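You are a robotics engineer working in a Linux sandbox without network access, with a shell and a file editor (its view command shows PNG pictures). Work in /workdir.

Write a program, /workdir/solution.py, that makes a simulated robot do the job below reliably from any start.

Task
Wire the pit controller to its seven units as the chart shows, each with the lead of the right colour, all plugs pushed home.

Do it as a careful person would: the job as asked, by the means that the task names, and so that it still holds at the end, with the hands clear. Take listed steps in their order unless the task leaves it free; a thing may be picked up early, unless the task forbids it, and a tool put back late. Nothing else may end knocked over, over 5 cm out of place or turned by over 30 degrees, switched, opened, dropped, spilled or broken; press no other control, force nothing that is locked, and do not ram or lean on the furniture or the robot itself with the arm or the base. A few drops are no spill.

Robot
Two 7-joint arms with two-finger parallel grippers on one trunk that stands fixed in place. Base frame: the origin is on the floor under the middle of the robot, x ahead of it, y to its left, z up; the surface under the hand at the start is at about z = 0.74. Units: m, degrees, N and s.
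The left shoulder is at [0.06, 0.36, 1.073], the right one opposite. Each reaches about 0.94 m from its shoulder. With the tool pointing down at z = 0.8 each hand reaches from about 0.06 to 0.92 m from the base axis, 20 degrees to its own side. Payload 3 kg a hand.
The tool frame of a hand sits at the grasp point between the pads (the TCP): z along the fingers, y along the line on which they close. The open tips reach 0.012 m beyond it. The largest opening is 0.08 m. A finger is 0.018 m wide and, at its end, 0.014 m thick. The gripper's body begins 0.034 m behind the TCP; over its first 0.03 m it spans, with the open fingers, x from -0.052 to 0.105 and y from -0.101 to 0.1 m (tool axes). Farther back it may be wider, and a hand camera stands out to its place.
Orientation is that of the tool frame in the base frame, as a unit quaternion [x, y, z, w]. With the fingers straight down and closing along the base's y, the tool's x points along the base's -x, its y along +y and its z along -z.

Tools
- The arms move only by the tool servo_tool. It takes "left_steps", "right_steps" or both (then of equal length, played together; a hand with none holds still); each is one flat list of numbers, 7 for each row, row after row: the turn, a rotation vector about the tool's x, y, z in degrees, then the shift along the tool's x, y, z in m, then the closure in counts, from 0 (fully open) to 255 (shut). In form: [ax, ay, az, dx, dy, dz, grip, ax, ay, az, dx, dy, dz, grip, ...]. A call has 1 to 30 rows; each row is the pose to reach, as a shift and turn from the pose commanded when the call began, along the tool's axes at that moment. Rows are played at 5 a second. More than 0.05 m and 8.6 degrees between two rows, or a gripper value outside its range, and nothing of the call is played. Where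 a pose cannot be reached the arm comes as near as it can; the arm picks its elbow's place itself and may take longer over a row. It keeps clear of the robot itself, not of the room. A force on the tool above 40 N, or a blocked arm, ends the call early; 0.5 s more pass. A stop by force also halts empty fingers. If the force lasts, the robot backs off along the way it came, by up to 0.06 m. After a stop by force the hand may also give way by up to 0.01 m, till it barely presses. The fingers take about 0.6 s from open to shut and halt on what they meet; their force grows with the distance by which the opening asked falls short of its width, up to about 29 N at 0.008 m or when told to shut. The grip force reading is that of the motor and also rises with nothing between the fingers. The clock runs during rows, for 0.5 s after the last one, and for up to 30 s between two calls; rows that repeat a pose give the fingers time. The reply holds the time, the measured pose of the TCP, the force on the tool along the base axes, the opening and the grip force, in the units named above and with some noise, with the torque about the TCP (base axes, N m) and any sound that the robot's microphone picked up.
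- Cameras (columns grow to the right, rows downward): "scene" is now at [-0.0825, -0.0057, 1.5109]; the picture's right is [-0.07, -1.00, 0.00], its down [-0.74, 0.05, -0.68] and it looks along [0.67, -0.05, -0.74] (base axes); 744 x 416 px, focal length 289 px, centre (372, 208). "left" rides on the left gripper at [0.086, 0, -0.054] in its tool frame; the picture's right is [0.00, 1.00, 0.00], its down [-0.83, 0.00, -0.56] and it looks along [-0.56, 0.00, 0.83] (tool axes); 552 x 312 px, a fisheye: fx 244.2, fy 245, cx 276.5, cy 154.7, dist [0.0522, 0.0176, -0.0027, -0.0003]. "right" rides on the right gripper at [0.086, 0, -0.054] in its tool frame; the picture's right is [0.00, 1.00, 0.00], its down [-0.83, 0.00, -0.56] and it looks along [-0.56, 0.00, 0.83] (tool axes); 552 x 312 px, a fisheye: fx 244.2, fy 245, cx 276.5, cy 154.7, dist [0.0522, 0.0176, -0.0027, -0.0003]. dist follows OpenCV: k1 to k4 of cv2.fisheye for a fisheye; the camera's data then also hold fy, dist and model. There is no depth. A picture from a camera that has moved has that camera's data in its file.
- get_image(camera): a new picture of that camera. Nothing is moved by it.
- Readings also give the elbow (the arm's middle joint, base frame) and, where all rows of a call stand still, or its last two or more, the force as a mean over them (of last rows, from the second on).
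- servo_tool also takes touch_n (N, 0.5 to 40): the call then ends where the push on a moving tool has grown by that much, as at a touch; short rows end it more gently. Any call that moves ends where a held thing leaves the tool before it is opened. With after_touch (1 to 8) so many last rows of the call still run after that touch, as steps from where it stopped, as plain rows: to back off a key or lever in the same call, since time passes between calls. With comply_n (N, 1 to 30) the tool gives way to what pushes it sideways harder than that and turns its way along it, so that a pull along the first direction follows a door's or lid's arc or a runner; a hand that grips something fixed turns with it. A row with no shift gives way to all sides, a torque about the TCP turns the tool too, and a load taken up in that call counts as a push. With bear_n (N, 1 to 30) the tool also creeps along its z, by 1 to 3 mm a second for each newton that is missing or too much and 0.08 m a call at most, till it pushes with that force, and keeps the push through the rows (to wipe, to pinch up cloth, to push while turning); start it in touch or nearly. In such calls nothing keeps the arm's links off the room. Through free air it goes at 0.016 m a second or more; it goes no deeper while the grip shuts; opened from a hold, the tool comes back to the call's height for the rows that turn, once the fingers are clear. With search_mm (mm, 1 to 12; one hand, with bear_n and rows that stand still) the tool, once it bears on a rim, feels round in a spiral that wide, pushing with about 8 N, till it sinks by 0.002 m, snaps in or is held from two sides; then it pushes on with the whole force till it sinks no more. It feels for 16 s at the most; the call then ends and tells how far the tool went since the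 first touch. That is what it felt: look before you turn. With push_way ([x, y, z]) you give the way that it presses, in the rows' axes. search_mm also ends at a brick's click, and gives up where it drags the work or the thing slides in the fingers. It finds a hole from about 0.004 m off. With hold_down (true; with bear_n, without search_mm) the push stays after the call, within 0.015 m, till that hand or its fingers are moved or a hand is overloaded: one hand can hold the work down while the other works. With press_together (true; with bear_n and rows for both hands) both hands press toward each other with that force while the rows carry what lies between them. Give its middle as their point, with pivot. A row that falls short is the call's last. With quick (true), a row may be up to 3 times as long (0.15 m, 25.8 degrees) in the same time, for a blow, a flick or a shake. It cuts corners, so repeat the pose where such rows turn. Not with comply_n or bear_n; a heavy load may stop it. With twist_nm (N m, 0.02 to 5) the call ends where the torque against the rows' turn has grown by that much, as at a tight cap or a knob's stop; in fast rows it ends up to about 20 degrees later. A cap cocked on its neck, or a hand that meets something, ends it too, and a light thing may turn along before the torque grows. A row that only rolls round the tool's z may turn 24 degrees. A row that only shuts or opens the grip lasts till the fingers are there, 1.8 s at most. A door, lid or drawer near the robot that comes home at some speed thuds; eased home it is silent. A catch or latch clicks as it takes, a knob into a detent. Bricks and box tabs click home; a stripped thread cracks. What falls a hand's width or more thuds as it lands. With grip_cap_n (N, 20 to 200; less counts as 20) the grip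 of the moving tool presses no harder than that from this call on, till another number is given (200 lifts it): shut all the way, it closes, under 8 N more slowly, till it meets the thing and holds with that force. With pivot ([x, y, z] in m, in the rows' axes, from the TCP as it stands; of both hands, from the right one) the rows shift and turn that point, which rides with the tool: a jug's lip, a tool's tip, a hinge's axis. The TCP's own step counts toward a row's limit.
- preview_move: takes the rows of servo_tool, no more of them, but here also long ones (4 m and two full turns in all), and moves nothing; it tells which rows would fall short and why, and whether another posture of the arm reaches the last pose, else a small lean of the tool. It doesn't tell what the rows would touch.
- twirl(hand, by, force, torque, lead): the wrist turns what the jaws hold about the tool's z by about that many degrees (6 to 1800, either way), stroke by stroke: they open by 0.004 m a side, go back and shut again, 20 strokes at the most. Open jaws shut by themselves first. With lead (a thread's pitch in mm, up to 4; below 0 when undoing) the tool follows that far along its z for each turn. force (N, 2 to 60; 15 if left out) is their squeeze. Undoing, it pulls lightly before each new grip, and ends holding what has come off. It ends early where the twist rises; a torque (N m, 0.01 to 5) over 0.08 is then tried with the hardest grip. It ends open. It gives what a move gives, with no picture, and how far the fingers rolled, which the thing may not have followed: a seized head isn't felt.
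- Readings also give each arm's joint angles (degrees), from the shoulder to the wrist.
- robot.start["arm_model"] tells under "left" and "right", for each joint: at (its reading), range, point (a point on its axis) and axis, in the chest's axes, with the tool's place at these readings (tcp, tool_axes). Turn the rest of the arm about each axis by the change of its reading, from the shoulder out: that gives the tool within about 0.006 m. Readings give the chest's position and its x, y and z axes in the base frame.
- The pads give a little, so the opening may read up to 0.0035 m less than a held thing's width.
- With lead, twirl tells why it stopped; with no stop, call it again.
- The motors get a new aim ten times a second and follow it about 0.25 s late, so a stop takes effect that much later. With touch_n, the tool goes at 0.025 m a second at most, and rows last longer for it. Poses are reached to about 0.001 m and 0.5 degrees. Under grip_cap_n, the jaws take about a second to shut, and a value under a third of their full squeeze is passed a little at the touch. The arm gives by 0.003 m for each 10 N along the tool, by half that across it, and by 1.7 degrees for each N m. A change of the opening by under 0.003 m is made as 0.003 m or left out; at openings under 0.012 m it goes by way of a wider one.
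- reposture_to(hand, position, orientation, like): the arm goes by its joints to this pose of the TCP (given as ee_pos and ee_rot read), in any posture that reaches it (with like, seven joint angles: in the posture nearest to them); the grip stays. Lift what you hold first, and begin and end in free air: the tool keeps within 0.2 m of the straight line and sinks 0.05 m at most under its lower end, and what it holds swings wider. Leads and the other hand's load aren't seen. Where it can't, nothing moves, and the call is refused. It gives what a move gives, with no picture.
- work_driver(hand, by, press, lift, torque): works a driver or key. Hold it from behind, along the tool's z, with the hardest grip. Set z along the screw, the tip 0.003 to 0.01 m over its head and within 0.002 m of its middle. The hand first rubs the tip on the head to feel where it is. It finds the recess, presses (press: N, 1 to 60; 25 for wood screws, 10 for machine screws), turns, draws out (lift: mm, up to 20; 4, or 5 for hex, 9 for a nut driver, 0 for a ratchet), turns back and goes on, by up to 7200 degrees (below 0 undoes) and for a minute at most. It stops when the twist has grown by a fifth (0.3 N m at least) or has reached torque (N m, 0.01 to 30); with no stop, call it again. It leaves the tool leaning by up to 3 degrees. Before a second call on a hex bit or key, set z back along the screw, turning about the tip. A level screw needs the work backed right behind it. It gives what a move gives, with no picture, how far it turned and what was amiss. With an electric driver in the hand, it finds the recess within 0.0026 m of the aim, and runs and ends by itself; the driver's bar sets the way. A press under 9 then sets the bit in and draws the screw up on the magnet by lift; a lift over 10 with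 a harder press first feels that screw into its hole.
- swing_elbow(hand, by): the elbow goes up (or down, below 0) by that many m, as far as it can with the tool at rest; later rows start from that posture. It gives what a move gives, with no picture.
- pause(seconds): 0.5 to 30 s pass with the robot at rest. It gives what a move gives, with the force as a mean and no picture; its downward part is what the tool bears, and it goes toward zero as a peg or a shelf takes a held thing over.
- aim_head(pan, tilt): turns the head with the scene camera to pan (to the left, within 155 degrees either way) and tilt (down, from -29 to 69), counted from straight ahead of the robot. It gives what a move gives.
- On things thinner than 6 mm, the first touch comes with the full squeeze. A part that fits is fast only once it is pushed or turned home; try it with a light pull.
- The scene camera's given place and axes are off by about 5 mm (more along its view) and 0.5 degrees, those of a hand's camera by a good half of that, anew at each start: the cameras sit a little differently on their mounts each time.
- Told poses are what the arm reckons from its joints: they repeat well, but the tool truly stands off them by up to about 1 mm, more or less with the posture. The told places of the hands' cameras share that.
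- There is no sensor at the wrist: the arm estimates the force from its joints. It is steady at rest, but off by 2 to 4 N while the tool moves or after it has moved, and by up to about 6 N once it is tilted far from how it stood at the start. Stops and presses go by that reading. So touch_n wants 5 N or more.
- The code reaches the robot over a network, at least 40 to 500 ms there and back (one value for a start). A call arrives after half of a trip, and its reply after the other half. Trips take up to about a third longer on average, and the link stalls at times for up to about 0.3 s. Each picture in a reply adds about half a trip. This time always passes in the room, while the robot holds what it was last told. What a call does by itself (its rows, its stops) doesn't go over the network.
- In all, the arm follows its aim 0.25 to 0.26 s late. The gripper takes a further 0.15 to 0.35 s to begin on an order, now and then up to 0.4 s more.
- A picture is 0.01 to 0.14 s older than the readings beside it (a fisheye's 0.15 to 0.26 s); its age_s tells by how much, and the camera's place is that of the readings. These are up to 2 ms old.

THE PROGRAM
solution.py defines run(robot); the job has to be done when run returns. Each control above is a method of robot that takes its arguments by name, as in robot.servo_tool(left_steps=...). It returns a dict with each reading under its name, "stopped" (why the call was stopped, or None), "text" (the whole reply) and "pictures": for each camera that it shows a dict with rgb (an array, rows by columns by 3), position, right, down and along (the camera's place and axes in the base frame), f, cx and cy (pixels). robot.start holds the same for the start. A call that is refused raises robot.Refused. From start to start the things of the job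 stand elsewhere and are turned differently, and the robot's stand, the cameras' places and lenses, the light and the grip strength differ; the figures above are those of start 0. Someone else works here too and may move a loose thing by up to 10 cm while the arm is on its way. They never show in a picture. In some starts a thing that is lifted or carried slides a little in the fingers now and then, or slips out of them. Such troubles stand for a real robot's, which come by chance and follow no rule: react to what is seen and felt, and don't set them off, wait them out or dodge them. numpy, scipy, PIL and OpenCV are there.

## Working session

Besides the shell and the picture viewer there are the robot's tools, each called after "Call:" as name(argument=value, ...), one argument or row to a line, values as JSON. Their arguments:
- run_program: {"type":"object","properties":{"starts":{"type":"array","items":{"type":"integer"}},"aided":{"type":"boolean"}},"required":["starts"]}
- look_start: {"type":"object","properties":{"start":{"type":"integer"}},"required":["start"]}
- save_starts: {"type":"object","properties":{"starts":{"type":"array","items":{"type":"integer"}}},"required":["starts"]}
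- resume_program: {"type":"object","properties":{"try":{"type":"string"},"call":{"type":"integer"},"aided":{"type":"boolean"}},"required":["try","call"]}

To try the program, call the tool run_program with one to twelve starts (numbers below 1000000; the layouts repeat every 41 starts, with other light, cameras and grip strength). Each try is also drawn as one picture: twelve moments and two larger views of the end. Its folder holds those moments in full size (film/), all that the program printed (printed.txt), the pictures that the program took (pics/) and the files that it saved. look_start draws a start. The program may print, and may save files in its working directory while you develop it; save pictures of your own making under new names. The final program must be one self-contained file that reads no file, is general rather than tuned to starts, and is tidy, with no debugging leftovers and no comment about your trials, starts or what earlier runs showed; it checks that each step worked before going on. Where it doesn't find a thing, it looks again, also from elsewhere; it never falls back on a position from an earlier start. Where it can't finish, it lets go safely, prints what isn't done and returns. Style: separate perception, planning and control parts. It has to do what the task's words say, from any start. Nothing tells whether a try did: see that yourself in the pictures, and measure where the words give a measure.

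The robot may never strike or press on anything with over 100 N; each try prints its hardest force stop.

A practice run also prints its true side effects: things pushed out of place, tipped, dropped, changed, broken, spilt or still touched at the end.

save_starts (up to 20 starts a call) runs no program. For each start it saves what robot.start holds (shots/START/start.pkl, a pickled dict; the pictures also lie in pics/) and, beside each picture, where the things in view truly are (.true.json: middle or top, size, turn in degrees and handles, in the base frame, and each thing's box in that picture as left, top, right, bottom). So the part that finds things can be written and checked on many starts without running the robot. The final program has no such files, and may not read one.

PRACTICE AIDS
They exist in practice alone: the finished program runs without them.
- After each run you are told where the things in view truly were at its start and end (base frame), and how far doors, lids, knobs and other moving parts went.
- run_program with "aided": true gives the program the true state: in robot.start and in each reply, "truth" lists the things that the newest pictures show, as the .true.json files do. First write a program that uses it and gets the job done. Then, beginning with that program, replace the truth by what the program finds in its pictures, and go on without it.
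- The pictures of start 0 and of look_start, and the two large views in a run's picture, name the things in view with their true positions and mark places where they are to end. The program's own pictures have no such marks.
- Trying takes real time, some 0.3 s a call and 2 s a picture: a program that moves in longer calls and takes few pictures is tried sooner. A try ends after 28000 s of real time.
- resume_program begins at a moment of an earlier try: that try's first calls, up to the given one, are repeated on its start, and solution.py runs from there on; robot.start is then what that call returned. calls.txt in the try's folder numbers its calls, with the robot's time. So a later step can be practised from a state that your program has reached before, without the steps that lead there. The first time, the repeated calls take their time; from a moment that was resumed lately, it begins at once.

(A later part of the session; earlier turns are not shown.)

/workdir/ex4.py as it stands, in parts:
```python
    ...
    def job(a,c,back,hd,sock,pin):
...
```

View /workdir/v/m0.png

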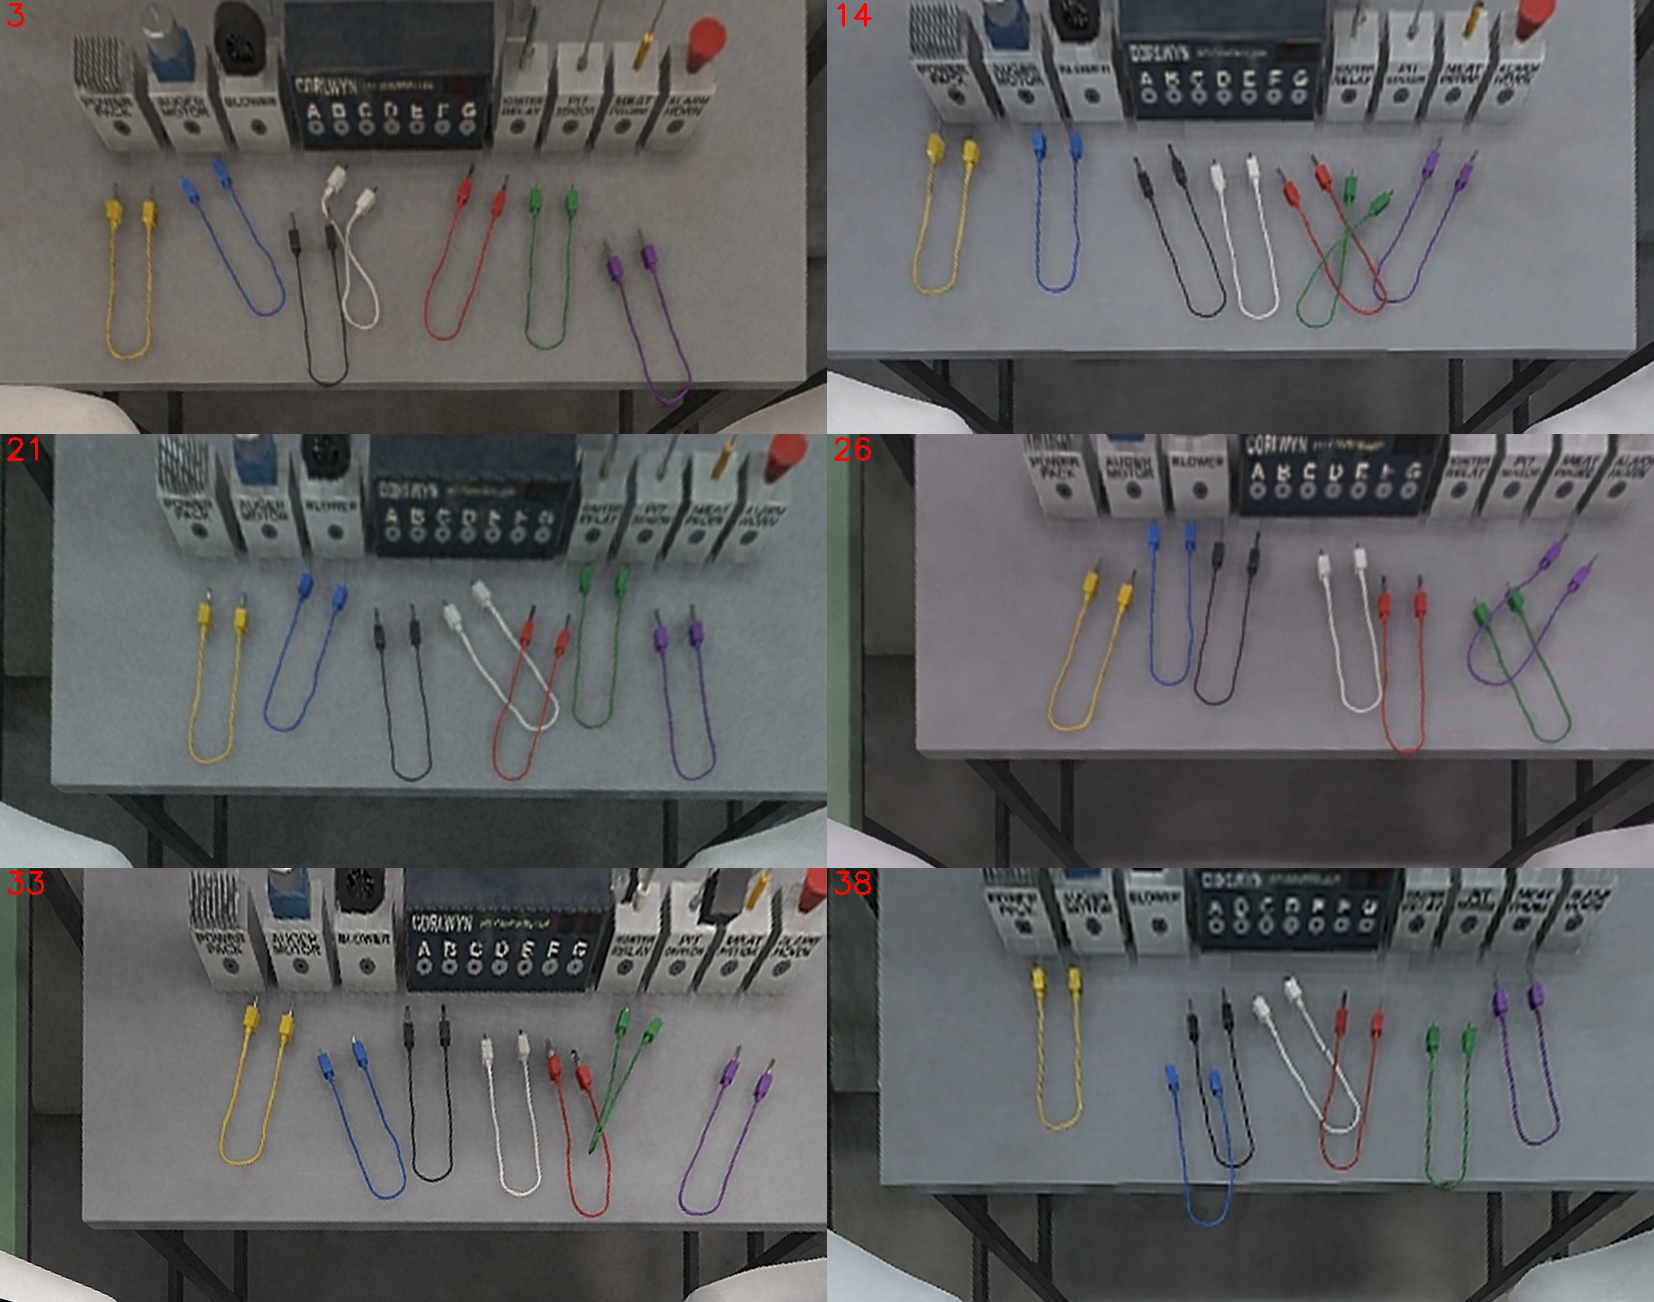

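```bash
mkdir -p /workdir/src && cd /workdir && cat > src/a_common.py <<'E'
"""Wire the pit controller to its seven units as the chart shows.

Parts: dimensions and geometry, perception, planning, control, and the job.
Lengths are in metres, angles in degrees, positions in the base frame.
"""
import itertools
from dataclasses import dataclass

import cv2
import numpy as np
from scipy.ndimage import map_coordinates
from scipy.optimize import least_squares, linear_sum_assignment
from scipy.spatial.transform import Rotation

# =============================================================================
# Dimensions and geometry
# =============================================================================

TABLE_Z = 0.74
TABLE_DEPTH = 0.35          # from the socket faces to the table's near edge
SOCKET_Z = TABLE_Z + 0.04
SOCKET_PITCH = 0.036
DISC_RADIUS = 0.011         # the grey disc round each socket
CONTROLLER_WIDTH = 0.27
CONTROLLER_TOP = TABLE_Z + 0.11
UNIT_TOP = TABLE_Z + 0.083
ROW_HALF_LENGTH = 0.47
PORTS = "ABCDEFG"

BODY_LENGTH = 0.026
BODY_WIDTH = 0.015
BOOT_LENGTH = 0.012
LONG_PIN, SHORT_PIN = 0.030, 0.014
CORD_RADIUS = 0.002
AXIS_Z = TABLE_Z + BODY_WIDTH / 2   # axis of a plug that lies on the table

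UP = np.array([0.0, 0.0, 1.0])


def direction(heading):
    """Level unit vector at this heading."""
    return np.array([np.cos(np.radians(heading)), np.sin(np.radians(heading)), 0.0])


def wrap(angle):
    return (angle + 180.0) % 360.0 - 180.0


def tool_rotation(heading=0.0, tilt=0.0):
    """Fingers down, swung by `tilt` toward `heading`; the camera trails behind them."""
    return Rotation.from_euler("ZY", [heading, 180.0 - tilt], degrees=True)


class View:
    """A picture with its camera model; `mount` corrects the told pose of the camera."""

    def __init__(self, picture, mount=None):
        self.picture = picture
        self.rgb = np.ascontiguousarray(picture["rgb"], dtype=np.float32)
        told = Rotation.from_matrix([picture["right"], picture["down"], picture["along"]])
        self.told_axes = told.as_matrix()
        self.focal = np.array([picture["f"], picture.get("fy", picture["f"])])
        self.centre = np.array([picture["cx"], picture["cy"]])
        self.dist = picture.get("dist")
        self.set_mount(np.zeros(6) if mount is None else mount)

    def set_mount(self, mount):
        self.axes = Rotation.from_rotvec(mount[:3]).as_matrix() @ self.told_axes
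        self.origin = np.asarray(self.picture["position"], float) + mount[3:] @ self.told_axes

    def _stretch(self, angle):
        k, a2 = self.dist, angle * angle
        return 1 + a2 * (k[0] + a2 * (k[1] + a2 * (k[2] + a2 * k[3])))

    def project(self, points):
        """Pixels of points; what lies behind the camera goes far out of the picture."""
        q = (np.asarray(points, float) - self.origin) @ self.axes.T
        if self.dist is None:
            scale = 1 / np.maximum(q[..., 2], 1e-4)
        else:
            radius = np.hypot(q[..., 0], q[..., 1]) + 1e-12
            angle = np.minimum(np.arctan2(radius, q[..., 2]), 1.5)
            scale = angle * self._stretch(angle) / radius
        return self.centre + self.focal * q[..., :2] * scale[..., None]

    def ray(self, pixels):
        flat = (np.asarray(pixels, float) - self.centre) / self.focal
        depth = np.ones(flat.shape[:-1])
        if self.dist is not None:
            angle = radius = np.linalg.norm(flat, axis=-1) + 1e-12
            for _ in range(10):
                angle = radius / self._stretch(angle)
            depth = radius / np.tan(angle)
        return np.concatenate([flat, depth[..., None]], axis=-1) @ self.axes

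    def sees(self, points, border=3):
        """Whether points fall inside the picture and inside the lens's image circle."""
        pixels = self.project(points)
        size = np.array(self.rgb.shape[1::-1])
        inside = np.all((pixels >= border) & (pixels < size - 1 - border), axis=-1)
        if self.dist is not None:
            inside &= np.linalg.norm(pixels - self.centre, axis=-1) < 0.47 * size[0]
        return inside

    def sample(self, points, image=None):
        """The picture (or an image in its pixels) resampled on a grid of points."""
        pixels = self.project(points).astype(np.float32)
        source = self.rgb if image is None else image
        return cv2.remap(source, pixels[..., 0], pixels[..., 1], cv2.INTER_LINEAR)


@dataclass
class Row:
    """The upright plane of the socket faces, through the foot of the controller's middle."""

    x: float
    y: float
    heading: float = 0.0

    @property
    def inward(self):
        return direction(self.heading)

    @property
    def leftward(self):
        return direction(self.heading + 90)

    def point(self, side, out=0.0, z=SOCKET_Z):
        """Points `side` to the left of the middle and `out` in front of the faces."""
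        side, out, z = (np.asarray(v, float)[..., None] for v in (side, out, z))
        return np.array([self.x, self.y, 0]) + side * self.leftward - out * self.inward + z * UP

    def side(self, points):
        return (np.asarray(points)[..., :2] - (self.x, self.y)) @ self.leftward[:2]

    def out(self, points):
        return ((self.x, self.y) - np.asarray(points)[..., :2]) @ self.inward[:2]


E
cat > src/b_row.py <<'E'
# =============================================================================
# Perception: the row of sockets
# =============================================================================

def grey(image):
    return image.mean(axis=-1).astype(np.float32)


def port_sides():
    return (3 - np.arange(len(PORTS))) * SOCKET_PITCH


def controller_pattern(step):
    """The lower part of the controller's face with the table before it, and its heights."""
    half = CONTROLLER_WIDTH / 2
    sides = np.arange(half + 0.04, -half - 0.04, -step)
    heights = np.arange(SOCKET_Z + 0.032, TABLE_Z - 0.02, -step)
    side, z = np.meshgrid(sides, heights)
    pattern = np.where((abs(side) < half) & (z > TABLE_Z), 0.0, 1.0)
    for port in port_sides():
        pattern[np.hypot(side - port, z - SOCKET_Z) < DISC_RADIUS] = 0.8
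        pattern[(abs(side - port) < 0.008) & (z > SOCKET_Z + 0.013)] = 0.6
    return cv2.GaussianBlur(pattern.astype(np.float32), (0, 0), 1.0), sides, heights


def locate_controller(view, step=0.002):
    """Rough place of the row, and how well the controller's face matches there (0 to 1)."""
    pattern, sides, heights = controller_pattern(step)
    y, z = np.meshgrid(np.arange(0.7, -0.7, -step), heights)
    best = (-1.0, None)
    for x in np.arange(0.45, 1.0, step):
        strip = grey(view.sample(np.stack([np.full_like(y, x), y, z], axis=-1)))
        match = cv2.matchTemplate(strip, pattern, cv2.TM_CCOEFF_NORMED)[0]
        if match.max() > best[0]:
            best = (match.max(), Row(x, y[0, match.argmax()] - sides[0]))
    return best[1], best[0]


E
cat > t1.py <<'E'
import pickle,time
exec(open('src/a_common.py').read()+open('src/b_row.py').read())
print((tool_rotation(20,30)*(Rotation.from_euler('z',20,degrees=True)*Rotation.from_euler('y',-30,degrees=True)*Rotation.from_quat([0,1,0,0])).inv()).magnitude())
for i in range(40):
    s=pickle.load(open(f'shots/{i}/start.pkl','rb')); t=time.time()
    r,sc=locate_controller(View(s['pictures']['scene']))
    print(i,f'{r.x:.3f} {r.y:.3f} {sc:.2f}',end=' | ')
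print(time.time()-t)
E
python3 t1.py
```

```text
5.561946577567963e-17
0 0.728 -0.087 0.80 | 1 0.616 0.021 0.77 | 2 0.680 -0.025 0.73 | 3 0.628 0.031 0.74 | 4 0.680 0.029 0.79 | 5 0.570 -0.067 0.78 | 6 0.578 -0.021 0.76 | 7 0.726 -0.133 0.78 | 8 0.562 -0.029 0.79 | 9 0.788 -0.069 0.79 | 10 0.572 -0.013 0.78 | 11 0.692 -0.121 0.78 | 12 0.680 -0.073 0.79 | 13 0.678 -0.073 0.76 | 14 0.672 0.025 0.81 | 15 0.628 0.071 0.79 | 16 0.670 -0.071 0.77 | 17 0.732 -0.025 0.76 | 18 0.568 -0.023 0.76 | 19 0.662 -0.017 0.81 | 20 0.652 -0.021 0.73 | 21 0.666 -0.077 0.79 | 22 0.630 -0.027 0.81 | 23 0.586 -0.019 0.81 | 24 0.602 -0.025 0.81 | 25 0.748 -0.017 0.76 | 26 0.730 -0.133 0.74 | 27 0.570 -0.073 0.70 | 28 0.624 -0.115 0.78 | 29 0.568 -0.027 0.76 | 30 0.682 -0.073 0.74 | 31 0.736 -0.077 0.73 | 32 0.566 -0.073 0.73 | 33 0.668 -0.123 0.72 | 34 0.684 -0.077 0.75 | 35 0.722 -0.023 0.80 | 36 0.678 -0.027 0.76 | 37 0.732 -0.069 0.75 | 38 0.728 -0.073 0.76 | 39 0.682 0.025 0.74 | 0.6528067588806152
```

```bash
cd /workdir && cat > src/f_arm.py <<'E'
# =============================================================================
# Control: one arm
# =============================================================================

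MAX_OPENING = 0.08
ROWS_PER_CALL = 30


@dataclass
class Waypoint:
    """A pose of the TCP, the opening on the way there, and the longest step per row."""

    position: np.ndarray
    rotation: Rotation
    opening: float = None
    step: float = 0.045
    rest: int = 0           # rows to stand still on arrival


class Arm:
    """Drives one arm along poses given in the base frame and keeps its latest readings."""

    def __init__(self, robot, name):
        self.robot, self.name = robot, name
        self.sign = 1 if name == "left" else -1
        self.mount = np.zeros(6)
        self.opening = MAX_OPENING
        self._read(robot.start)
        self.aim, self.aim_rotation = self.position, self.rotation

    def _read(self, reply):
        self.position = np.array(reply[f"{self.name}_ee_pos"], float)
        self.rotation = Rotation.from_quat(reply[f"{self.name}_ee_rot"])
        self.width = reply[f"{self.name}_gripper_width"]
        self.force = np.array(reply[f"{self.name}_force"], float)
        self.stopped = reply.get("stopped")
        self.heard = str(reply.get("heard", ""))

    def _steps(self, poses):
        """Poses as rows: turns and shifts from the commanded pose, in its axes."""
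        back = self.aim_rotation.inv()
        rows = [[*(back * rotation).as_rotvec(degrees=True), *back.apply(position - self.aim),
                 255 * (1 - opening / MAX_OPENING)] for position, rotation, opening in poses]
        return {f"{self.name}_steps": [float(v) for row in rows for v in row]}

    def _interpolate(self, waypoints):
        position, rotation, opening = self.aim, self.aim_rotation, self.opening
        poses = []
        for point in waypoints:
            shift = point.position - position
            turn = (rotation.inv() * point.rotation).as_rotvec()
            opening = opening if point.opening is None else point.opening
            count = int(np.ceil(max(1, np.linalg.norm(shift) / point.step,
                                    np.degrees(np.linalg.norm(turn)) / 7.5)))
            poses += [(position + shift * part, rotation * Rotation.from_rotvec(turn * part), opening)
                      for part in np.arange(1, count + 1) / count]
            poses += poses[-1:] * point.rest
            position, rotation = point.position, point.rotation
        return poses

    def move(self, *waypoints, **options):
        """Go through the waypoints; tells whether the arm got there without a stop."""
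        poses = self._interpolate(waypoints)
        heard = ""
        for first in range(0, len(poses), ROWS_PER_CALL):
            part = poses[first:first + ROWS_PER_CALL]
            self._read(self.robot.servo_tool(**self._steps(part), **options))
            heard += self.heard
            self.aim, self.aim_rotation, self.opening = part[-1]
            if self.stopped:
                self.aim, self.aim_rotation = self.position, self.rotation
                break
        self.heard = heard
        return not self.stopped

    def look(self):
        reply = self.robot.get_image(camera=self.name)
        return View(reply["pictures"][self.name], self.mount)


E
cat > src/dbg.py <<'E'


import pickle as _pickle, time as _time
class _Recorder:
    def __init__(self, robot):
        self._r=robot; self.start=robot.start; self.Refused=robot.Refused; self.log=[('start',{},robot.start)]
    def __getattr__(self,name):
        f=getattr(self._r,name)
        def call(**kw):
            r=f(**kw); self.log.append((name,kw,r)); return r
        return call
_run=run
def run(robot):
    global REC
    REC=rec=_Recorder(robot)
    try: _run(rec)
    finally: _pickle.dump(rec.log,open('log.pkl','wb'))
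E
cat > ex5.py <<'E'
def run(robot):
    arms=[Arm(robot,'left'),Arm(robot,'right')]
    def park(a): a.move(Waypoint(np.array([0.42,a.sign*0.47,1.05]),tool_rotation()))
    for a in arms: park(a)
    row,sc=locate_controller(View(robot.get_image(camera='scene')['pictures']['scene']))
    print(row,sc)
    for a in arms:
        s=a.sign
        poses=[(0.25,0.15,1.06,0,-10),(0.30,0.09,0.86,0,30),(0.22,0.13,0.86,-35,15),(0.10,0.13,0.90,0,-5),(0.06,0.09,0.86,0,30),(0.05,0.13,0.86,30,15),(0.15,0.13,0.85,0,50),(0.0,0.08,1.06,0,70)]
        for side,out,z,h,t in poses:
            a.move(Waypoint(row.point(s*side,out,z),tool_rotation(s*h,t),rest=1))
            print(a.name,np.round((a.position-a.aim)*1000,1),np.round(np.degrees((a.rotation.inv()*a.aim_rotation).magnitude()),2),a.stopped, robot.log[-1][2][a.name+'_joint angles'])
            a.look()
        park(a)
E
cat src/a_common.py src/b_row.py src/f_arm.py ex5.py src/dbg.py > solution.py
```

```text
(no output)
```

Call:
run_program(
  starts=[0,5,9,21,26,29,14],
  aided=true,
)

```text
start 0: the program ran to its end; ended at 50 s after 37 calls; force stops 0; side effects: none; picture: runs/009_start0/film.png
truly, at the start (base frame, m): black lead middle [0.461, 0.049, 0.743]; black plug middle [0.595, 0.079, 0.747], turned -89.0 degrees; black plug middle [0.596, 0.025, 0.747], turned -89.0 degrees; red lead middle [0.487, -0.153, 0.743]; red plug middle [0.624, -0.148, 0.747], turned -100.0 degrees; red plug middle [0.615, -0.201, 0.747], turned -100.0 degrees; yellow lead middle [0.498, 0.333, 0.743]; yellow plug middle [0.634, 0.317, 0.747], turned -108.0 degrees; yellow plug middle [0.617, 0.266, 0.747], turned -108.0 degrees; purple lead middle [0.417, -0.419, 0.743]; purple plug middle [0.549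, -0.383, 0.747], turned -86.0 degrees; purple plug middle [0.553, -0.437, 0.747], turned -86.0 degrees; green lead middle [0.545, -0.294, 0.743]; green plug middle [0.67, -0.324, 0.747], turned -116.0 degrees; green plug middle [0.647, -0.372, 0.747], turned -116.0 degrees; blue lead middle [0.466, 0.23, 0.743]
truly, at the end (base frame, m): black lead middle [0.461, 0.049, 0.743]; black plug middle [0.595, 0.079, 0.747], turned -89.0 degrees; black plug middle [0.596, 0.025, 0.747], turned -89.0 degrees; red lead middle [0.487, -0.153, 0.743]; red plug middle [0.624, -0.148, 0.747], turned -100.0 degrees; red plug middle [0.615, -0.201, 0.747], turned -100.0 degrees; yellow lead middle [0.498, 0.333, 0.743]; yellow plug middle [0.634, 0.317, 0.747], turned -108.0 degrees; yellow plug middle [0.617, 0.266, 0.747], turned -108.0 degrees; purple lead middle [0.417, -0.419, 0.743]; purple plug middle [0.549, -0.383, 0.747], turned -86.0 degrees; purple plug middle [0.553, -0.437, 0.747], turned -86.0 degrees; green lead middle [0.545, -0.294, 0.743]; green plug middle [0.67, -0.324, 0.747], turned -116.0 degrees; green plug middle [0.647, -0.372, 0.747], turned -116.0 degrees; blue lead middle [0.466, 0.23, 0.743]
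Row(x=np.float64(0.7280000000000002), y=np.float64(-0.0870000000000006), heading=0.0) 0.8126944
left [-0.2  0.9  0. ] 0.21 None [12.2, 6.9, 7.7, 109.8, 2.7, 72.7, 19.0]
left [-0.3 -0.5  0.4] 0.29 None [35.6, 26.3, -26.6, 131.8, -39.8, -6.9, 55.3]
left [-0.2 -0.4  0.1] 0.21 None [-10.0, 25.2, 29.5, 129.2, -26.5, 15.7, 5.3]
left [-0.   0.5  0.2] 0.22 None [8.8, 32.1, 26.3, 102.5, -13.8, 53.1, 40.8]
left [ 0.5 -0.2  0.2] 0.31 None [31.3, 35.3, 1.9, 106.4, -54.3, 20.8, 81.4]
left [0.3 0.  0. ] 0.23 None [30.1, 34.8, 9.3, 103.0, -30.0, 40.9, 89.9]
left [ 0.1 -0.4  0.2] 0.24 None [95.1, 70.2, -74.3, 127.2, -48.2, -28.4, 115.9]
left [-0.6  0.4  0.5] 0.28 None [102.2, 57.0, -78.8, 110.6, -32.2, -0.1, 93.6]
right [-0.  -0.2  0. ] 0.12 None [1.9, 1.3, 0.5, 116.7, 0.3, 71.9, 2.3]
right [-0.3 -0.6  0.3] 0.43 None [-9.5, 22.7, 7.3, 138.6, 4.6, -10.8, -8.5]
right [-0.4 -0.6 -0.1] 0.46 None [-27.4, 19.2, 30.2, 137.9, -5.4, 13.0, -29.8]
right [-0.3  0.3  0. ] 0.2 None [-2.5, 19.7, 20.5, 119.9, -7.3, 46.6, 22.6]
right [-0.4  0.7 -0.1] 0.33 None [31.9, 26.9, -17.1, 124.8, -56.1, 1.4, 74.1]
right [-0.6  0.4 -0.4] 0.22 None [25.5, 22.0, -2.3, 125.7, -26.3, 25.7, 76.4]
right [-0.  -0.1 -0.1] 0.24 None [100.6, 77.4, -69.9, 134.2, 145.4, 31.9, -68.2]
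right [-0.   0.2  0.3] 0.26 None [106.1, 70.4, -81.9, 116.2, 130.6, 7.7, -57.4]

start 5: the program ran to its end; ended at 56 s after 37 calls; force stops 0; side effects: none; picture: runs/009_start5/film.png
truly, at the start (base frame, m): black lead middle [0.369, 0.059, 0.743]; black plug middle [0.508, 0.066, 0.747], turned -124.0 degrees; black plug middle [0.478, 0.021, 0.747], turned -124.0 degrees; red lead middle [0.34, -0.149, 0.743]; red plug middle [0.475, -0.175, 0.747], turned -112.0 degrees; red plug middle [0.454, -0.225, 0.747], turned -112.0 degrees; yellow lead middle [0.347, 0.231, 0.743]; yellow plug middle [0.478, 0.27, 0.747], turned -85.0 degrees; yellow plug middle [0.483, 0.216, 0.747], turned -85.0 degrees; purple lead middle [0.392, -0.394, 0.744]; purple plug middle [0.519, -0.446, 0.747], turned -123.0 degrees; purple plug middle [0.488, -0.491, 0.747], turned -123.0 degrees; green lead middle [0.412, -0.321, 0.744]; green plug middle [0.525, -0.268, 0.747], turned -79.0 degrees; green plug middle [0.545, -0.319, 0.747], turned -78.0 degrees; blue lead middle [0.319, 0.114, 0.743]
truly, at the end (base frame, m): black lead middle [0.369, 0.059, 0.743]; black plug middle [0.508, 0.066, 0.747], turned -124.0 degrees; black plug middle [0.478, 0.021, 0.747], turned -124.0 degrees; red lead middle [0.34, -0.149, 0.743]; red plug middle [0.475, -0.175, 0.747], turned -112.0 degrees; red plug middle [0.454, -0.225, 0.747], turned -112.0 degrees; yellow lead middle [0.347, 0.231, 0.743]; yellow plug middle [0.478, 0.27, 0.747], turned -85.0 degrees; yellow plug middle [0.483, 0.216, 0.747], turned -85.0 degrees; purple lead middle [0.392, -0.394, 0.744]; purple plug middle [0.519, -0.446, 0.747], turned -123.0 degrees; purple plug middle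 [0.488, -0.491, 0.747], turned -123.0 degrees; green lead middle [0.412, -0.321, 0.744]; green plug middle [0.525, -0.268, 0.747], turned -79.0 degrees; green plug middle [0.545, -0.319, 0.747], turned -78.0 degrees; blue lead middle [0.319, 0.114, 0.743]
Row(x=np.float64(0.5700000000000001), y=np.float64(-0.06700000000000059), heading=0.0) 0.76181954
left [-0.6 -0.6 -0.3] 0.34 None [12.4, -19.8, 11.3, 139.3, 8.1, 69.7, 19.6]
left [-0.7 -0.1 -0.2] 0.16 None [-54.9, 15.7, 62.9, 149.1, -115.0, 17.1, 115.2]
left [ 0.5 -0.4 -0.3] 0.21 None [-53.3, 21.1, 68.8, 152.3, -69.3, 14.7, 43.6]
left [-0.4  0.4  0.5] 0.2 None [-31.9, 29.5, 71.5, 132.4, -34.6, 47.4, 64.2]
left [-0.1  0.2 -0.4] 0.23 None [-0.4, 25.3, 42.2, 130.3, -85.8, 33.5, 112.1]
left [-0.5  0.3  0.6] 0.11 None [-2.5, 26.9, 49.6, 128.6, -55.6, 43.5, 118.1]
left [-0.1 -1.   0.7] 0.38 None [123.7, 68.8, -77.7, 155.0, -37.8, -29.4, 113.8]
left [-0.4 -0.5  0.5] 0.12 None [134.9, 60.1, -92.1, 136.5, -23.3, 1.7, 91.1]
right [-0.5 -0.2  0.1] 0.27 None [5.2, -25.9, 0.9, 144.9, 1.6, 71.1, 5.2]
right [-0.2 -0.5 -0.4] 0.36 None [-7.6, 9.0, 6.1, 167.0, 0.0, -26.0, -2.0]
right [ 0.3 -0.6  0.2] 0.27 None [-86.8, 17.5, 80.5, 161.4, -58.7, 8.4, 14.0]
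right [-0.3 -0.1  0. ] 0.42 None [-67.8, 16.6, 91.4, 147.1, -22.8, 40.7, 42.6]
right [-0.6 -0.5  0. ] 0.15 None [-18.4, 14.5, 42.6, 143.5, -99.4, 20.2, 115.7]
right [-0.6 -0.3  0.3] 0.26 None [-22.0, 11.7, 52.8, 146.9, -52.6, 28.3, 107.1]
right [-0.7 21.   4.3] 10.06 None [103.0, 37.3, -62.6, 168.1, 5.2, -32.6, 55.8]
right [42.3  6.8 -0.9] 9.93 None [130.7, 52.2, -90.4, 146.7, 19.6, -4.6, 46.8]

start 9: the program ran to its end; ended at 51 s after 37 calls; force stops 0; side effects: none; picture: runs/009_start9/film.png
truly, at the start (base frame, m): black lead middle [0.53, 0.033, 0.743]; black plug middle [0.658, 0.081, 0.747], turned -81.0 degrees; black plug middle [0.667, 0.028, 0.747], turned -81.0 degrees; red lead middle [0.539, -0.256, 0.744]; red plug middle [0.657, -0.186, 0.747], turned -71.0 degrees; red plug middle [0.675, -0.237, 0.747], turned -72.0 degrees; yellow lead middle [0.579, 0.27, 0.743]; yellow plug middle [0.714, 0.294, 0.747], turned -91.0 degrees; yellow plug middle [0.713, 0.24, 0.747], turned -91.0 degrees; purple lead middle [0.459, -0.353, 0.742]; purple plug middle [0.595, -0.362, 0.747], turned -105.0 degrees; purple plug middle [0.581, -0.414, 0.747], turned -105.0 degrees; green lead middle [0.595, -0.324, 0.744]; green plug middle [0.723, -0.328, 0.747], turned -102.0 degrees; green plug middle [0.713, -0.38, 0.747], turned -105.0 degrees; blue lead middle [0.62, 0.166, 0.743]
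truly, at the end (base frame, m): black lead middle [0.53, 0.033, 0.743]; black plug middle [0.658, 0.081, 0.747], turned -81.0 degrees; black plug middle [0.667, 0.028, 0.747], turned -81.0 degrees; red lead middle [0.539, -0.256, 0.744]; red plug middle [0.657, -0.186, 0.747], turned -71.0 degrees; red plug middle [0.675, -0.237, 0.747], turned -72.0 degrees; yellow lead middle [0.579, 0.27, 0.743]; yellow plug middle [0.714, 0.294, 0.747], turned -91.0 degrees; yellow plug middle [0.713, 0.24, 0.747], turned -91.0 degrees; purple lead middle [0.459, -0.353, 0.742]; purple plug middle [0.595, -0.362, 0.747], turned -105.0 degrees; purple plug middle [0.581, -0.414, 0.747], turned -105.0 degrees; green lead middle [0.595, -0.324, 0.744]; green plug middle [0.723, -0.328, 0.747], turned -102.0 degrees; green plug middle [0.713, -0.38, 0.747], turned -105.0 degrees; blue lead middle [0.62, 0.166, 0.743]
Row(x=np.float64(0.7880000000000003), y=np.float64(-0.06900000000000059), heading=0.0) 0.78648037
left [-0.4  0.1 -0.5] 0.35 None [9.8, 16.0, 7.4, 97.4, 1.0, 75.9, 17.0]
left [-0.3  0.1 -0.1] 0.25 None [22.0, 30.5, -13.5, 122.7, -23.5, -2.2, 35.5]
left [-0.3  0.2  0.1] 0.13 None [-6.9, 30.2, 24.6, 119.1, -19.7, 19.8, -4.1]
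left [-0.4  0.2  0.2] 0.37 None [13.1, 38.0, 18.6, 90.3, -10.8, 58.3, 34.6]
left [0.4 0.3 0.4] 0.29 None [33.5, 40.7, -4.6, 98.8, -40.4, 18.5, 66.8]
left [-0.5 -0.1  0. ] 0.13 None [33.9, 39.8, 0.6, 94.2, -21.4, 41.3, 79.8]
left [-0.7  0.1  0.4] 0.23 None [83.9, 70.2, -72.4, 117.2, -52.2, -28.3, 116.1]
left [-0.3  0.2 -0.4] 0.28 None [90.3, 57.1, -73.8, 102.1, -33.1, -1.3, 92.0]
right [-0.1  1.2  0. ] 0.15 None [4.2, 11.9, -0.3, 102.9, 0.9, 75.3, 3.6]
right [-0.5 -0.1 -0.3] 0.29 None [-2.5, 28.7, 2.0, 126.9, 2.2, -5.7, -3.5]
right [ 0.2  0.4 -0.1] 0.23 None [-17.6, 25.8, 22.8, 125.4, -5.1, 18.0, -28.4]
right [-0.7  0.3  0.2] 0.28 None [6.0, 28.2, 12.6, 105.2, -5.6, 52.2, 20.8]
right [-0.   0.  -0.4] 0.25 None [30.7, 33.6, -13.9, 114.9, -33.5, 5.0, 53.9]
right [-0.3  0.4 -0.2] 0.17 None [31.4, 30.2, -8.5, 112.6, -15.9, 29.7, 67.5]
right [0.1 0.5 0.2] 0.13 None [88.9, 71.9, -66.9, 121.2, 141.3, 25.3, -71.8]
right [0.1 0.1 0.6] 0.17 None [92.6, 64.1, -73.5, 101.2, 128.6, 0.7, -62.4]

start 21: the program ran to its end; ended at 56 s after 37 calls; force stops 0; side effects: none; picture: runs/009_start21/film.png
truly, at the start (base frame, m): black lead middle [0.432, 0.011, 0.743]; black plug middle [0.562, 0.055, 0.747], turned -83.0 degrees; black plug middle [0.569, 0.001, 0.747], turned -83.0 degrees; red lead middle [0.433, -0.162, 0.745]; red plug middle [0.569, -0.17, 0.747], turned -104.0 degrees; red plug middle [0.556, -0.223, 0.748], turned -105.0 degrees; yellow lead middle [0.453, 0.302, 0.743]; yellow plug middle [0.589, 0.313, 0.747], turned -97.0 degrees; yellow plug middle [0.583, 0.259, 0.747], turned -97.0 degrees; purple lead middle [0.435, -0.414, 0.743]; purple plug middle [0.564, -0.367, 0.747], turned -81.0 degrees; purple plug middle [0.572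, -0.421, 0.747], turned -81.0 degrees; green lead middle [0.515, -0.274, 0.743]; green plug middle [0.643, -0.256, 0.747], turned -94.0 degrees; green plug middle [0.639, -0.31, 0.747], turned -94.0 degrees; blue lead middle [0.501, 0.178, 0.743]
truly, at the end (base frame, m): black lead middle [0.432, 0.011, 0.743]; black plug middle [0.562, 0.055, 0.747], turned -83.0 degrees; black plug middle [0.569, 0.001, 0.747], turned -83.0 degrees; red lead middle [0.433, -0.162, 0.745]; red plug middle [0.569, -0.17, 0.747], turned -104.0 degrees; red plug middle [0.556, -0.223, 0.748], turned -105.0 degrees; yellow lead middle [0.453, 0.302, 0.743]; yellow plug middle [0.589, 0.313, 0.747], turned -97.0 degrees; yellow plug middle [0.583, 0.259, 0.747], turned -97.0 degrees; purple lead middle [0.435, -0.414, 0.743]; purple plug middle [0.564, -0.367, 0.747], turned -81.0 degrees; purple plug middle [0.572, -0.421, 0.747], turned -81.0 degrees; green lead middle [0.515, -0.274, 0.743]; green plug middle [0.643, -0.256, 0.747], turned -94.0 degrees; green plug middle [0.639, -0.31, 0.747], turned -94.0 degrees; blue lead middle [0.501, 0.178, 0.743]
Row(x=np.float64(0.6660000000000001), y=np.float64(-0.0770000000000006), heading=0.0) 0.8032329
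left [ 0.1  0.8 -0.3] 0.16 None [8.9, -3.4, 11.9, 122.6, 4.4, 70.2, 18.8]
left [-0.7  0.5  0.5] 0.12 None [60.1, 29.4, -55.1, 136.8, -71.3, -17.0, 90.1]
left [-0.3  0.3  0.2] 0.16 None [-16.3, 18.7, 35.1, 140.8, -32.2, 11.0, 12.0]
left [-0.6 -0.4 -0.5] 0.19 None [0.8, 25.2, 35.5, 116.4, -15.7, 47.9, 45.2]
left [-0.7 -0.2  0.3] 0.26 None [27.8, 28.5, 7.6, 117.0, -66.6, 21.7, 94.4]
left [-0.5 -0.2 -0.3] 0.29 None [23.8, 28.4, 18.0, 115.0, -37.7, 38.9, 99.3]
left [-0.1  0.1  0.3] 0.19 None [106.0, 70.8, -76.5, 139.2, -43.9, -30.5, 114.5]
left [-0.3 -0.2 -0.2] 0.23 None [115.4, 59.0, -84.6, 122.8, -23.0, -1.2, 88.1]
right [-0.5 -0.3  0.4] 0.35 None [2.9, -9.2, 0.8, 128.9, 1.0, 70.2, 3.1]
right [-0.3  0.8 -0.2] 0.29 None [-10.3, 17.2, 9.7, 150.2, 6.9, -17.5, -9.0]
right [-0.3  0.3  0.2] 0.07 None [-40.6, 13.8, 43.7, 149.4, -9.2, 8.0, -24.8]
right [-0.6  0.2  0.5] 0.34 None [-15.6, 13.2, 36.1, 131.9, -9.1, 42.3, 27.2]
right [-0.2  0.5 -0.2] 0.15 None [16.4, 20.3, 1.4, 130.2, -85.3, 9.0, 100.4]
right [-0.7  0.3  0.1] 0.14 None [12.4, 16.4, 13.6, 134.5, -39.3, 26.1, 90.3]
right [ 0.3  0.6 -0.5] 0.24 None [-72.8, 68.4, 74.8, 150.9, -148.7, 63.1, 102.5]
right [-0.9  0.3  0.7] 0.05 None [-53.1, 64.4, 97.3, 140.3, -139.5, 81.2, 102.9]

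start 26: the program ran to its end; ended at 50 s after 37 calls; force stops 0; side effects: none; picture: runs/009_start26/film.png
truly, at the start (base frame, m): black lead middle [0.537, 0.036, 0.743]; black plug middle [0.674, 0.04, 0.747], turned -100.0 degrees; black plug middle [0.665, -0.014, 0.747], turned -100.0 degrees; red lead middle [0.465, -0.238, 0.743]; red plug middle [0.599, -0.207, 0.747], turned -89.0 degrees; red plug middle [0.6, -0.261, 0.747], turned -89.0 degrees; yellow lead middle [0.493, 0.245, 0.743]; yellow plug middle [0.628, 0.227, 0.747], turned -109.0 degrees; yellow plug middle [0.611, 0.176, 0.747], turned -109.0 degrees; purple lead middle [0.55, -0.401, 0.749]; purple plug middle [0.67, -0.461, 0.747], turned -128.0 degrees; purple plug middle [0.637, -0.504, 0.747], turned -128.0 degrees; green lead middle [0.476, -0.432, 0.743]; green plug middle [0.577, -0.352, 0.747], turned -64.0 degrees; green plug middle [0.601, -0.401, 0.747], turned -64.0 degrees; blue lead middle [0.567, 0.112, 0.743]
truly, at the end (base frame, m): black lead middle [0.537, 0.036, 0.743]; black plug middle [0.674, 0.04, 0.747], turned -100.0 degrees; black plug middle [0.665, -0.014, 0.747], turned -100.0 degrees; red lead middle [0.465, -0.238, 0.743]; red plug middle [0.599, -0.207, 0.747], turned -89.0 degrees; red plug middle [0.6, -0.261, 0.747], turned -89.0 degrees; yellow lead middle [0.493, 0.245, 0.743]; yellow plug middle [0.628, 0.227, 0.747], turned -109.0 degrees; yellow plug middle [0.611, 0.176, 0.747], turned -109.0 degrees; purple lead middle [0.55, -0.401, 0.749]; purple plug middle [0.67, -0.461, 0.747], turned -128.0 degrees; purple plug middle [0.637, -0.504, 0.747], turned -128.0 degrees; green lead middle [0.476, -0.432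, 0.743]; green plug middle [0.577, -0.352, 0.747], turned -64.0 degrees; green plug middle [0.601, -0.401, 0.747], turned -64.0 degrees; blue lead middle [0.567, 0.112, 0.743]
Row(x=np.float64(0.7300000000000002), y=np.float64(-0.13300000000000065), heading=0.0) 0.7411545
left [-0.3  0.6  0. ] 0.19 None [20.3, 10.2, 3.7, 105.3, 3.6, 73.6, 22.5]
left [-0.6  0.7  0. ] 0.38 None [40.9, 27.6, -26.1, 129.6, -32.1, -3.5, 53.0]
left [-0.6  0.6  0.2] 0.22 None [1.8, 26.1, 22.8, 125.3, -21.9, 17.0, 6.5]
left [-1.   0.5  0. ] 0.35 None [19.0, 35.3, 19.4, 95.2, -10.2, 55.9, 41.5]
left [-0.6  0.5  0.2] 0.31 None [41.0, 39.0, -4.6, 100.6, -43.3, 22.1, 76.2]
left [-0.8  0.5 -0.7] 0.27 None [40.3, 38.9, 1.6, 95.3, -22.4, 43.0, 87.7]
left [-0.9  0.2  0. ] 0.34 None [94.1, 64.5, -70.4, 121.2, -54.7, -19.5, 119.8]
left [-0.5  0.4  0.2] 0.43 None [99.0, 56.1, -73.3, 102.2, -32.0, 7.5, 92.7]
right [-0.2  0.5 -0.2] 0.21 None [1.6, 1.6, -4.0, 116.4, -0.4, 71.8, -2.3]
right [-0.  -0.6 -0.2] 0.2 None [-21.9, 24.1, 18.2, 136.3, 23.0, -9.9, -30.8]
right [-0.3  0.1 -0.3] 0.22 None [-22.3, 17.6, 22.0, 137.7, 9.7, 13.8, -46.0]
right [-0.2  0.4  0.1] 0.13 None [3.6, 17.3, 9.6, 122.2, -2.5, 45.7, 14.8]
right [ 0.2  0.2 -0.3] 0.33 None [36.8, 26.9, -25.3, 130.6, -36.2, -5.2, 53.6]
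right [-0.   0.4  0.1] 0.19 None [32.5, 20.6, -13.6, 129.7, -19.0, 21.7, 67.4]
right [ 0.2 -0.4  0. ] 0.26 None [95.0, 73.2, -70.4, 136.6, 148.1, 35.8, -77.7]
right [-0.3 -0.3 -0.3] 0.2 None [105.5, 68.7, -84.3, 120.5, 139.1, 12.2, -68.8]

start 29: the program ran to its end; ended at 47 s after 37 calls; force stops 0; side effects: none; picture: runs/009_start29/film.png
truly, at the start (base frame, m): black lead middle [0.365, 0.087, 0.746]; black plug middle [0.494, 0.122, 0.747], turned -91.0 degrees; black plug middle [0.504, 0.067, 0.748], turned -88.0 degrees; red lead middle [0.375, -0.147, 0.744]; red plug middle [0.51, -0.118, 0.747], turned -92.0 degrees; red plug middle [0.508, -0.172, 0.747], turned -86.0 degrees; yellow lead middle [0.304, 0.297, 0.743]; yellow plug middle [0.429, 0.353, 0.747], turned -77.0 degrees; yellow plug middle [0.441, 0.3, 0.747], turned -77.0 degrees; purple lead middle [0.382, -0.445, 0.743]; purple plug middle [0.493, -0.365, 0.747], turned -65.0 degrees; purple plug middle [0.515, -0.414, 0.747], turned -65.0 degrees; green lead middle [0.296, -0.209, 0.743]; green plug middle [0.402, -0.136, 0.747], turned -71.0 degrees; green plug middle [0.427, -0.196, 0.747], turned -74.0 degrees; blue lead middle [0.391, 0.249, 0.743]
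truly, at the end (base frame, m): black lead middle [0.365, 0.087, 0.746]; black plug middle [0.494, 0.122, 0.747], turned -91.0 degrees; black plug middle [0.504, 0.067, 0.748], turned -88.0 degrees; red lead middle [0.375, -0.147, 0.744]; red plug middle [0.51, -0.118, 0.747], turned -92.0 degrees; red plug middle [0.508, -0.172, 0.747], turned -86.0 degrees; yellow lead middle [0.304, 0.297, 0.743]; yellow plug middle [0.429, 0.353, 0.747], turned -77.0 degrees; yellow plug middle [0.441, 0.3, 0.747], turned -77.0 degrees; purple lead middle [0.382, -0.445, 0.743]; purple plug middle [0.493, -0.365, 0.747], turned -65.0 degrees; purple plug middle [0.515, -0.414, 0.747], turned -65.0 degrees; green lead middle [0.296, -0.209, 0.743]; green plug middle [0.402, -0.136, 0.747], turned -71.0 degrees; green plug middle [0.427, -0.196, 0.747], turned -74.0 degrees; blue lead middle [0.391, 0.249, 0.743]
Row(x=np.float64(0.5680000000000001), y=np.float64(-0.02700000000000055), heading=0.0) 0.76002926
left [-0.3 -0.5 -0.1] 0.17 None [9.2, -22.9, 9.6, 142.1, 7.2, 70.1, 14.8]
left [0.2 0.4 0.4] 0.19 None [-69.2, -51.8, 103.3, 153.4, 116.2, 30.1, -62.0]
left [0.4 0.  0. ] 0.15 None [-60.0, -45.2, 96.4, 153.6, 90.5, 42.1, -72.6]
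left [0.4 0.4 0.3] 0.13 None [-60.5, -51.8, 94.5, 134.1, 62.4, 66.6, -5.7]
left [ 0.2  0.5 -0.3] 0.26 None [-55.4, -66.4, 108.2, 135.2, 90.3, 31.4, -9.2]
left [0.4 0.5 0.2] 0.27 None [-53.3, -66.0, 101.9, 133.0, 70.0, 52.5, 33.5]
left [ 0.1 -0.2 -0.1] 0.4 None [-42.6, -79.8, 116.0, 147.2, 132.3, 19.5, -31.3]
left [-0.2  0.5  0.6] 0.2 None [-59.0, -45.3, 115.2, 120.1, 110.8, -27.5, -44.3]
right [-0.  -0.1  0.3] 0.27 None [8.5, -25.1, 3.3, 144.2, 3.5, 70.9, 10.0]
right [-0.2  0.3 -0.4] 0.23 None [-76.1, -49.2, 101.5, 155.0, 118.6, 32.2, -73.4]
right [-0.4  0.5  0.1] 0.07 None [-64.0, -43.4, 93.7, 156.7, 90.7, 42.4, -80.9]
right [-0.8 -0.6  0. ] 0.13 None [-60.3, -51.1, 91.3, 139.8, 62.1, 65.4, -12.0]
right [-0.   0.2  0. ] 0.16 None [-55.9, -64.1, 107.7, 140.8, 96.7, 30.2, -19.4]
right [ 0.1 -0.1  0.6] 0.34 None [-52.9, -63.0, 101.1, 139.8, 71.6, 49.2, 26.8]
right [ 0.1  0.2 -0.2] 0.26 None [-42.7, -81.2, 116.0, 153.0, 141.6, 25.2, -40.4]
right [-0.1 -0.3  0.3] 0.27 None [-47.8, -55.2, 102.6, 134.9, 100.1, -13.3, -26.2]

start 14: the program ran to its end; ended at 57 s after 37 calls; force stops 0; side effects: none; picture: runs/009_start14/film.png
truly, at the start (base frame, m): black lead middle [0.468, 0.075, 0.743]; black plug middle [0.585, 0.148, 0.747], turned -69.0 degrees; black plug middle [0.603, 0.097, 0.747], turned -69.0 degrees; red lead middle [0.463, -0.157, 0.745]; red plug middle [0.57, -0.07, 0.747], turned -62.0 degrees; red plug middle [0.594, -0.118, 0.747], turned -63.0 degrees; yellow lead middle [0.503, 0.454, 0.743]; yellow plug middle [0.64, 0.457, 0.747], turned -100.0 degrees; yellow plug middle [0.631, 0.404, 0.747], turned -100.0 degrees; purple lead middle [0.484, -0.257, 0.743]; purple plug middle [0.614, -0.288, 0.747], turned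 -112.0 degrees; purple plug middle [0.595, -0.339, 0.747], turned -116.0 degrees; green lead middle [0.449, -0.137, 0.745]; green plug middle [0.57, -0.164, 0.748], turned 85.0 degrees; green plug middle [0.547, -0.21, 0.747], turned 44.0 degrees; blue lead middle [0.51, 0.279, 0.743]
truly, at the end (base frame, m): black lead middle [0.468, 0.075, 0.743]; black plug middle [0.585, 0.148, 0.747], turned -69.0 degrees; black plug middle [0.603, 0.097, 0.747], turned -69.0 degrees; red lead middle [0.463, -0.157, 0.745]; red plug middle [0.57, -0.07, 0.747], turned -62.0 degrees; red plug middle [0.594, -0.118, 0.747], turned -63.0 degrees; yellow lead middle [0.503, 0.454, 0.743]; yellow plug middle [0.64, 0.457, 0.747], turned -100.0 degrees; yellow plug middle [0.631, 0.404, 0.747], turned -100.0 degrees; purple lead middle [0.484, -0.257, 0.743]; purple plug middle [0.614, -0.288, 0.747], turned -112.0 degrees; purple plug middle [0.595, -0.339, 0.747], turned -116.0 degrees; green lead middle [0.449, -0.137, 0.745]; green plug middle [0.57, -0.164, 0.748], turned 85.0 degrees; green plug middle [0.547, -0.21, 0.747], turned 44.0 degrees; blue lead middle [0.51, 0.279, 0.743]
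Row(x=np.float64(0.6720000000000002), y=np.float64(0.024999999999999495), heading=0.0) 0.8074212
left [-0.6  0.   0.1] 0.17 None [5.3, -7.1, 4.3, 126.6, 2.3, 70.2, 8.7]
left [-0.4  0.6  0.1] 0.15 None [26.1, 19.3, -27.1, 147.7, -25.9, -16.6, 29.6]
left [-0.1  0.5  0.6] 0.18 None [-40.8, 18.3, 46.9, 145.5, -31.3, 10.4, -1.7]
left [-0.6  0.5  0.2] 0.23 None [-19.1, 20.2, 45.0, 125.9, -17.2, 45.7, 37.4]
left [-0.1  0.2  0.5] 0.12 None [11.0, 23.5, 13.4, 125.9, -81.3, 16.2, 98.7]
left [-0.7 -0.2  0.2] 0.17 None [8.2, 21.6, 23.1, 127.5, -42.9, 31.8, 96.1]
left [-0.3 -0.3  0.4] 0.25 None [-64.2, 74.6, 75.7, 148.1, -146.9, 71.5, 101.5]
left [-0.6  0.1  0.2] 0.2 None [-41.9, 70.1, 95.3, 134.2, -141.9, 88.3, 100.0]
right [-0.3  0.5  0. ] 0.35 None [9.5, -5.2, 5.8, 124.6, 3.2, 70.3, 14.1]
right [-0.5  0.5  0. ] 0.38 None [44.0, 22.8, -41.6, 144.2, -42.7, -15.9, 53.2]
right [-0.   0.5  0.7] 0.16 None [-28.7, 18.5, 41.0, 143.1, -32.3, 10.6, 5.7]
right [-0.1  0.6 -0.1] 0.26 None [-9.2, 22.9, 40.3, 121.0, -16.8, 46.9, 41.7]
right [0.4 0.7 0.1] 0.02 None [19.3, 26.1, 10.6, 121.4, -73.9, 18.9, 96.3]
right [-0.3  0.1  0.6] 0.14 None [16.5, 24.8, 20.0, 121.4, -39.8, 35.1, 97.3]
right [0.6 0.5 0.5] 0.26 None [91.9, 49.7, -56.7, 147.9, 2.6, -32.2, 56.5]
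right [0.2 0.2 0.3] 0.05 None [115.5, 60.1, -80.7, 130.0, 17.4, -9.0, 50.8]
```

```bash
cd /workdir; ls runs
```

```text
002_start1
004_start0
005_start0
006_start0
007_start0
008_start0
009_start0
009_start14
009_start21
009_start26
009_start29
009_start5
009_start9
```

```bash
cd /workdir && cat > show.py <<'E'
import pickle,cv2,numpy as np,sys,glob
def pics(d):
    log=pickle.load(open(d+'/log.pkl','rb'))
    return [(i,c,p,r) for i,(n,kw,r) in enumerate(log) if n=='get_image' for c,p in r['pictures'].items()]
if __name__=='__main__':
    P=pics(sys.argv[1])
    sel=eval(sys.argv[2]) if len(sys.argv)>2 else range(len(P))
    cols=int(sys.argv[3]) if len(sys.argv)>3 else 3
    ims=[]
    for k in sel:
        if k>=len(P): continue
        i,c,p,r=P[k]; p=p['rgb']
        im=p[::-1,::-1].copy() if p.shape[0]==312 else cv2.resize(p,(552,312))
        cv2.putText(im,f'{k} call{i} {c}',(5,15),0,.5,(255,0,0),1); ims.append(im)
    while len(ims)%cols: ims.append(ims[0]*0)
    cv2.imwrite('v/m0.png',np.vstack([np.hstack(ims[j:j+cols]) for j in range(0,len(ims),cols)])[...,::-1])
E
python3 show.py runs/009_start26 "[0,1,2,3,4,6,7,8,9,10,12,16]"
```

```text
(no output)
```

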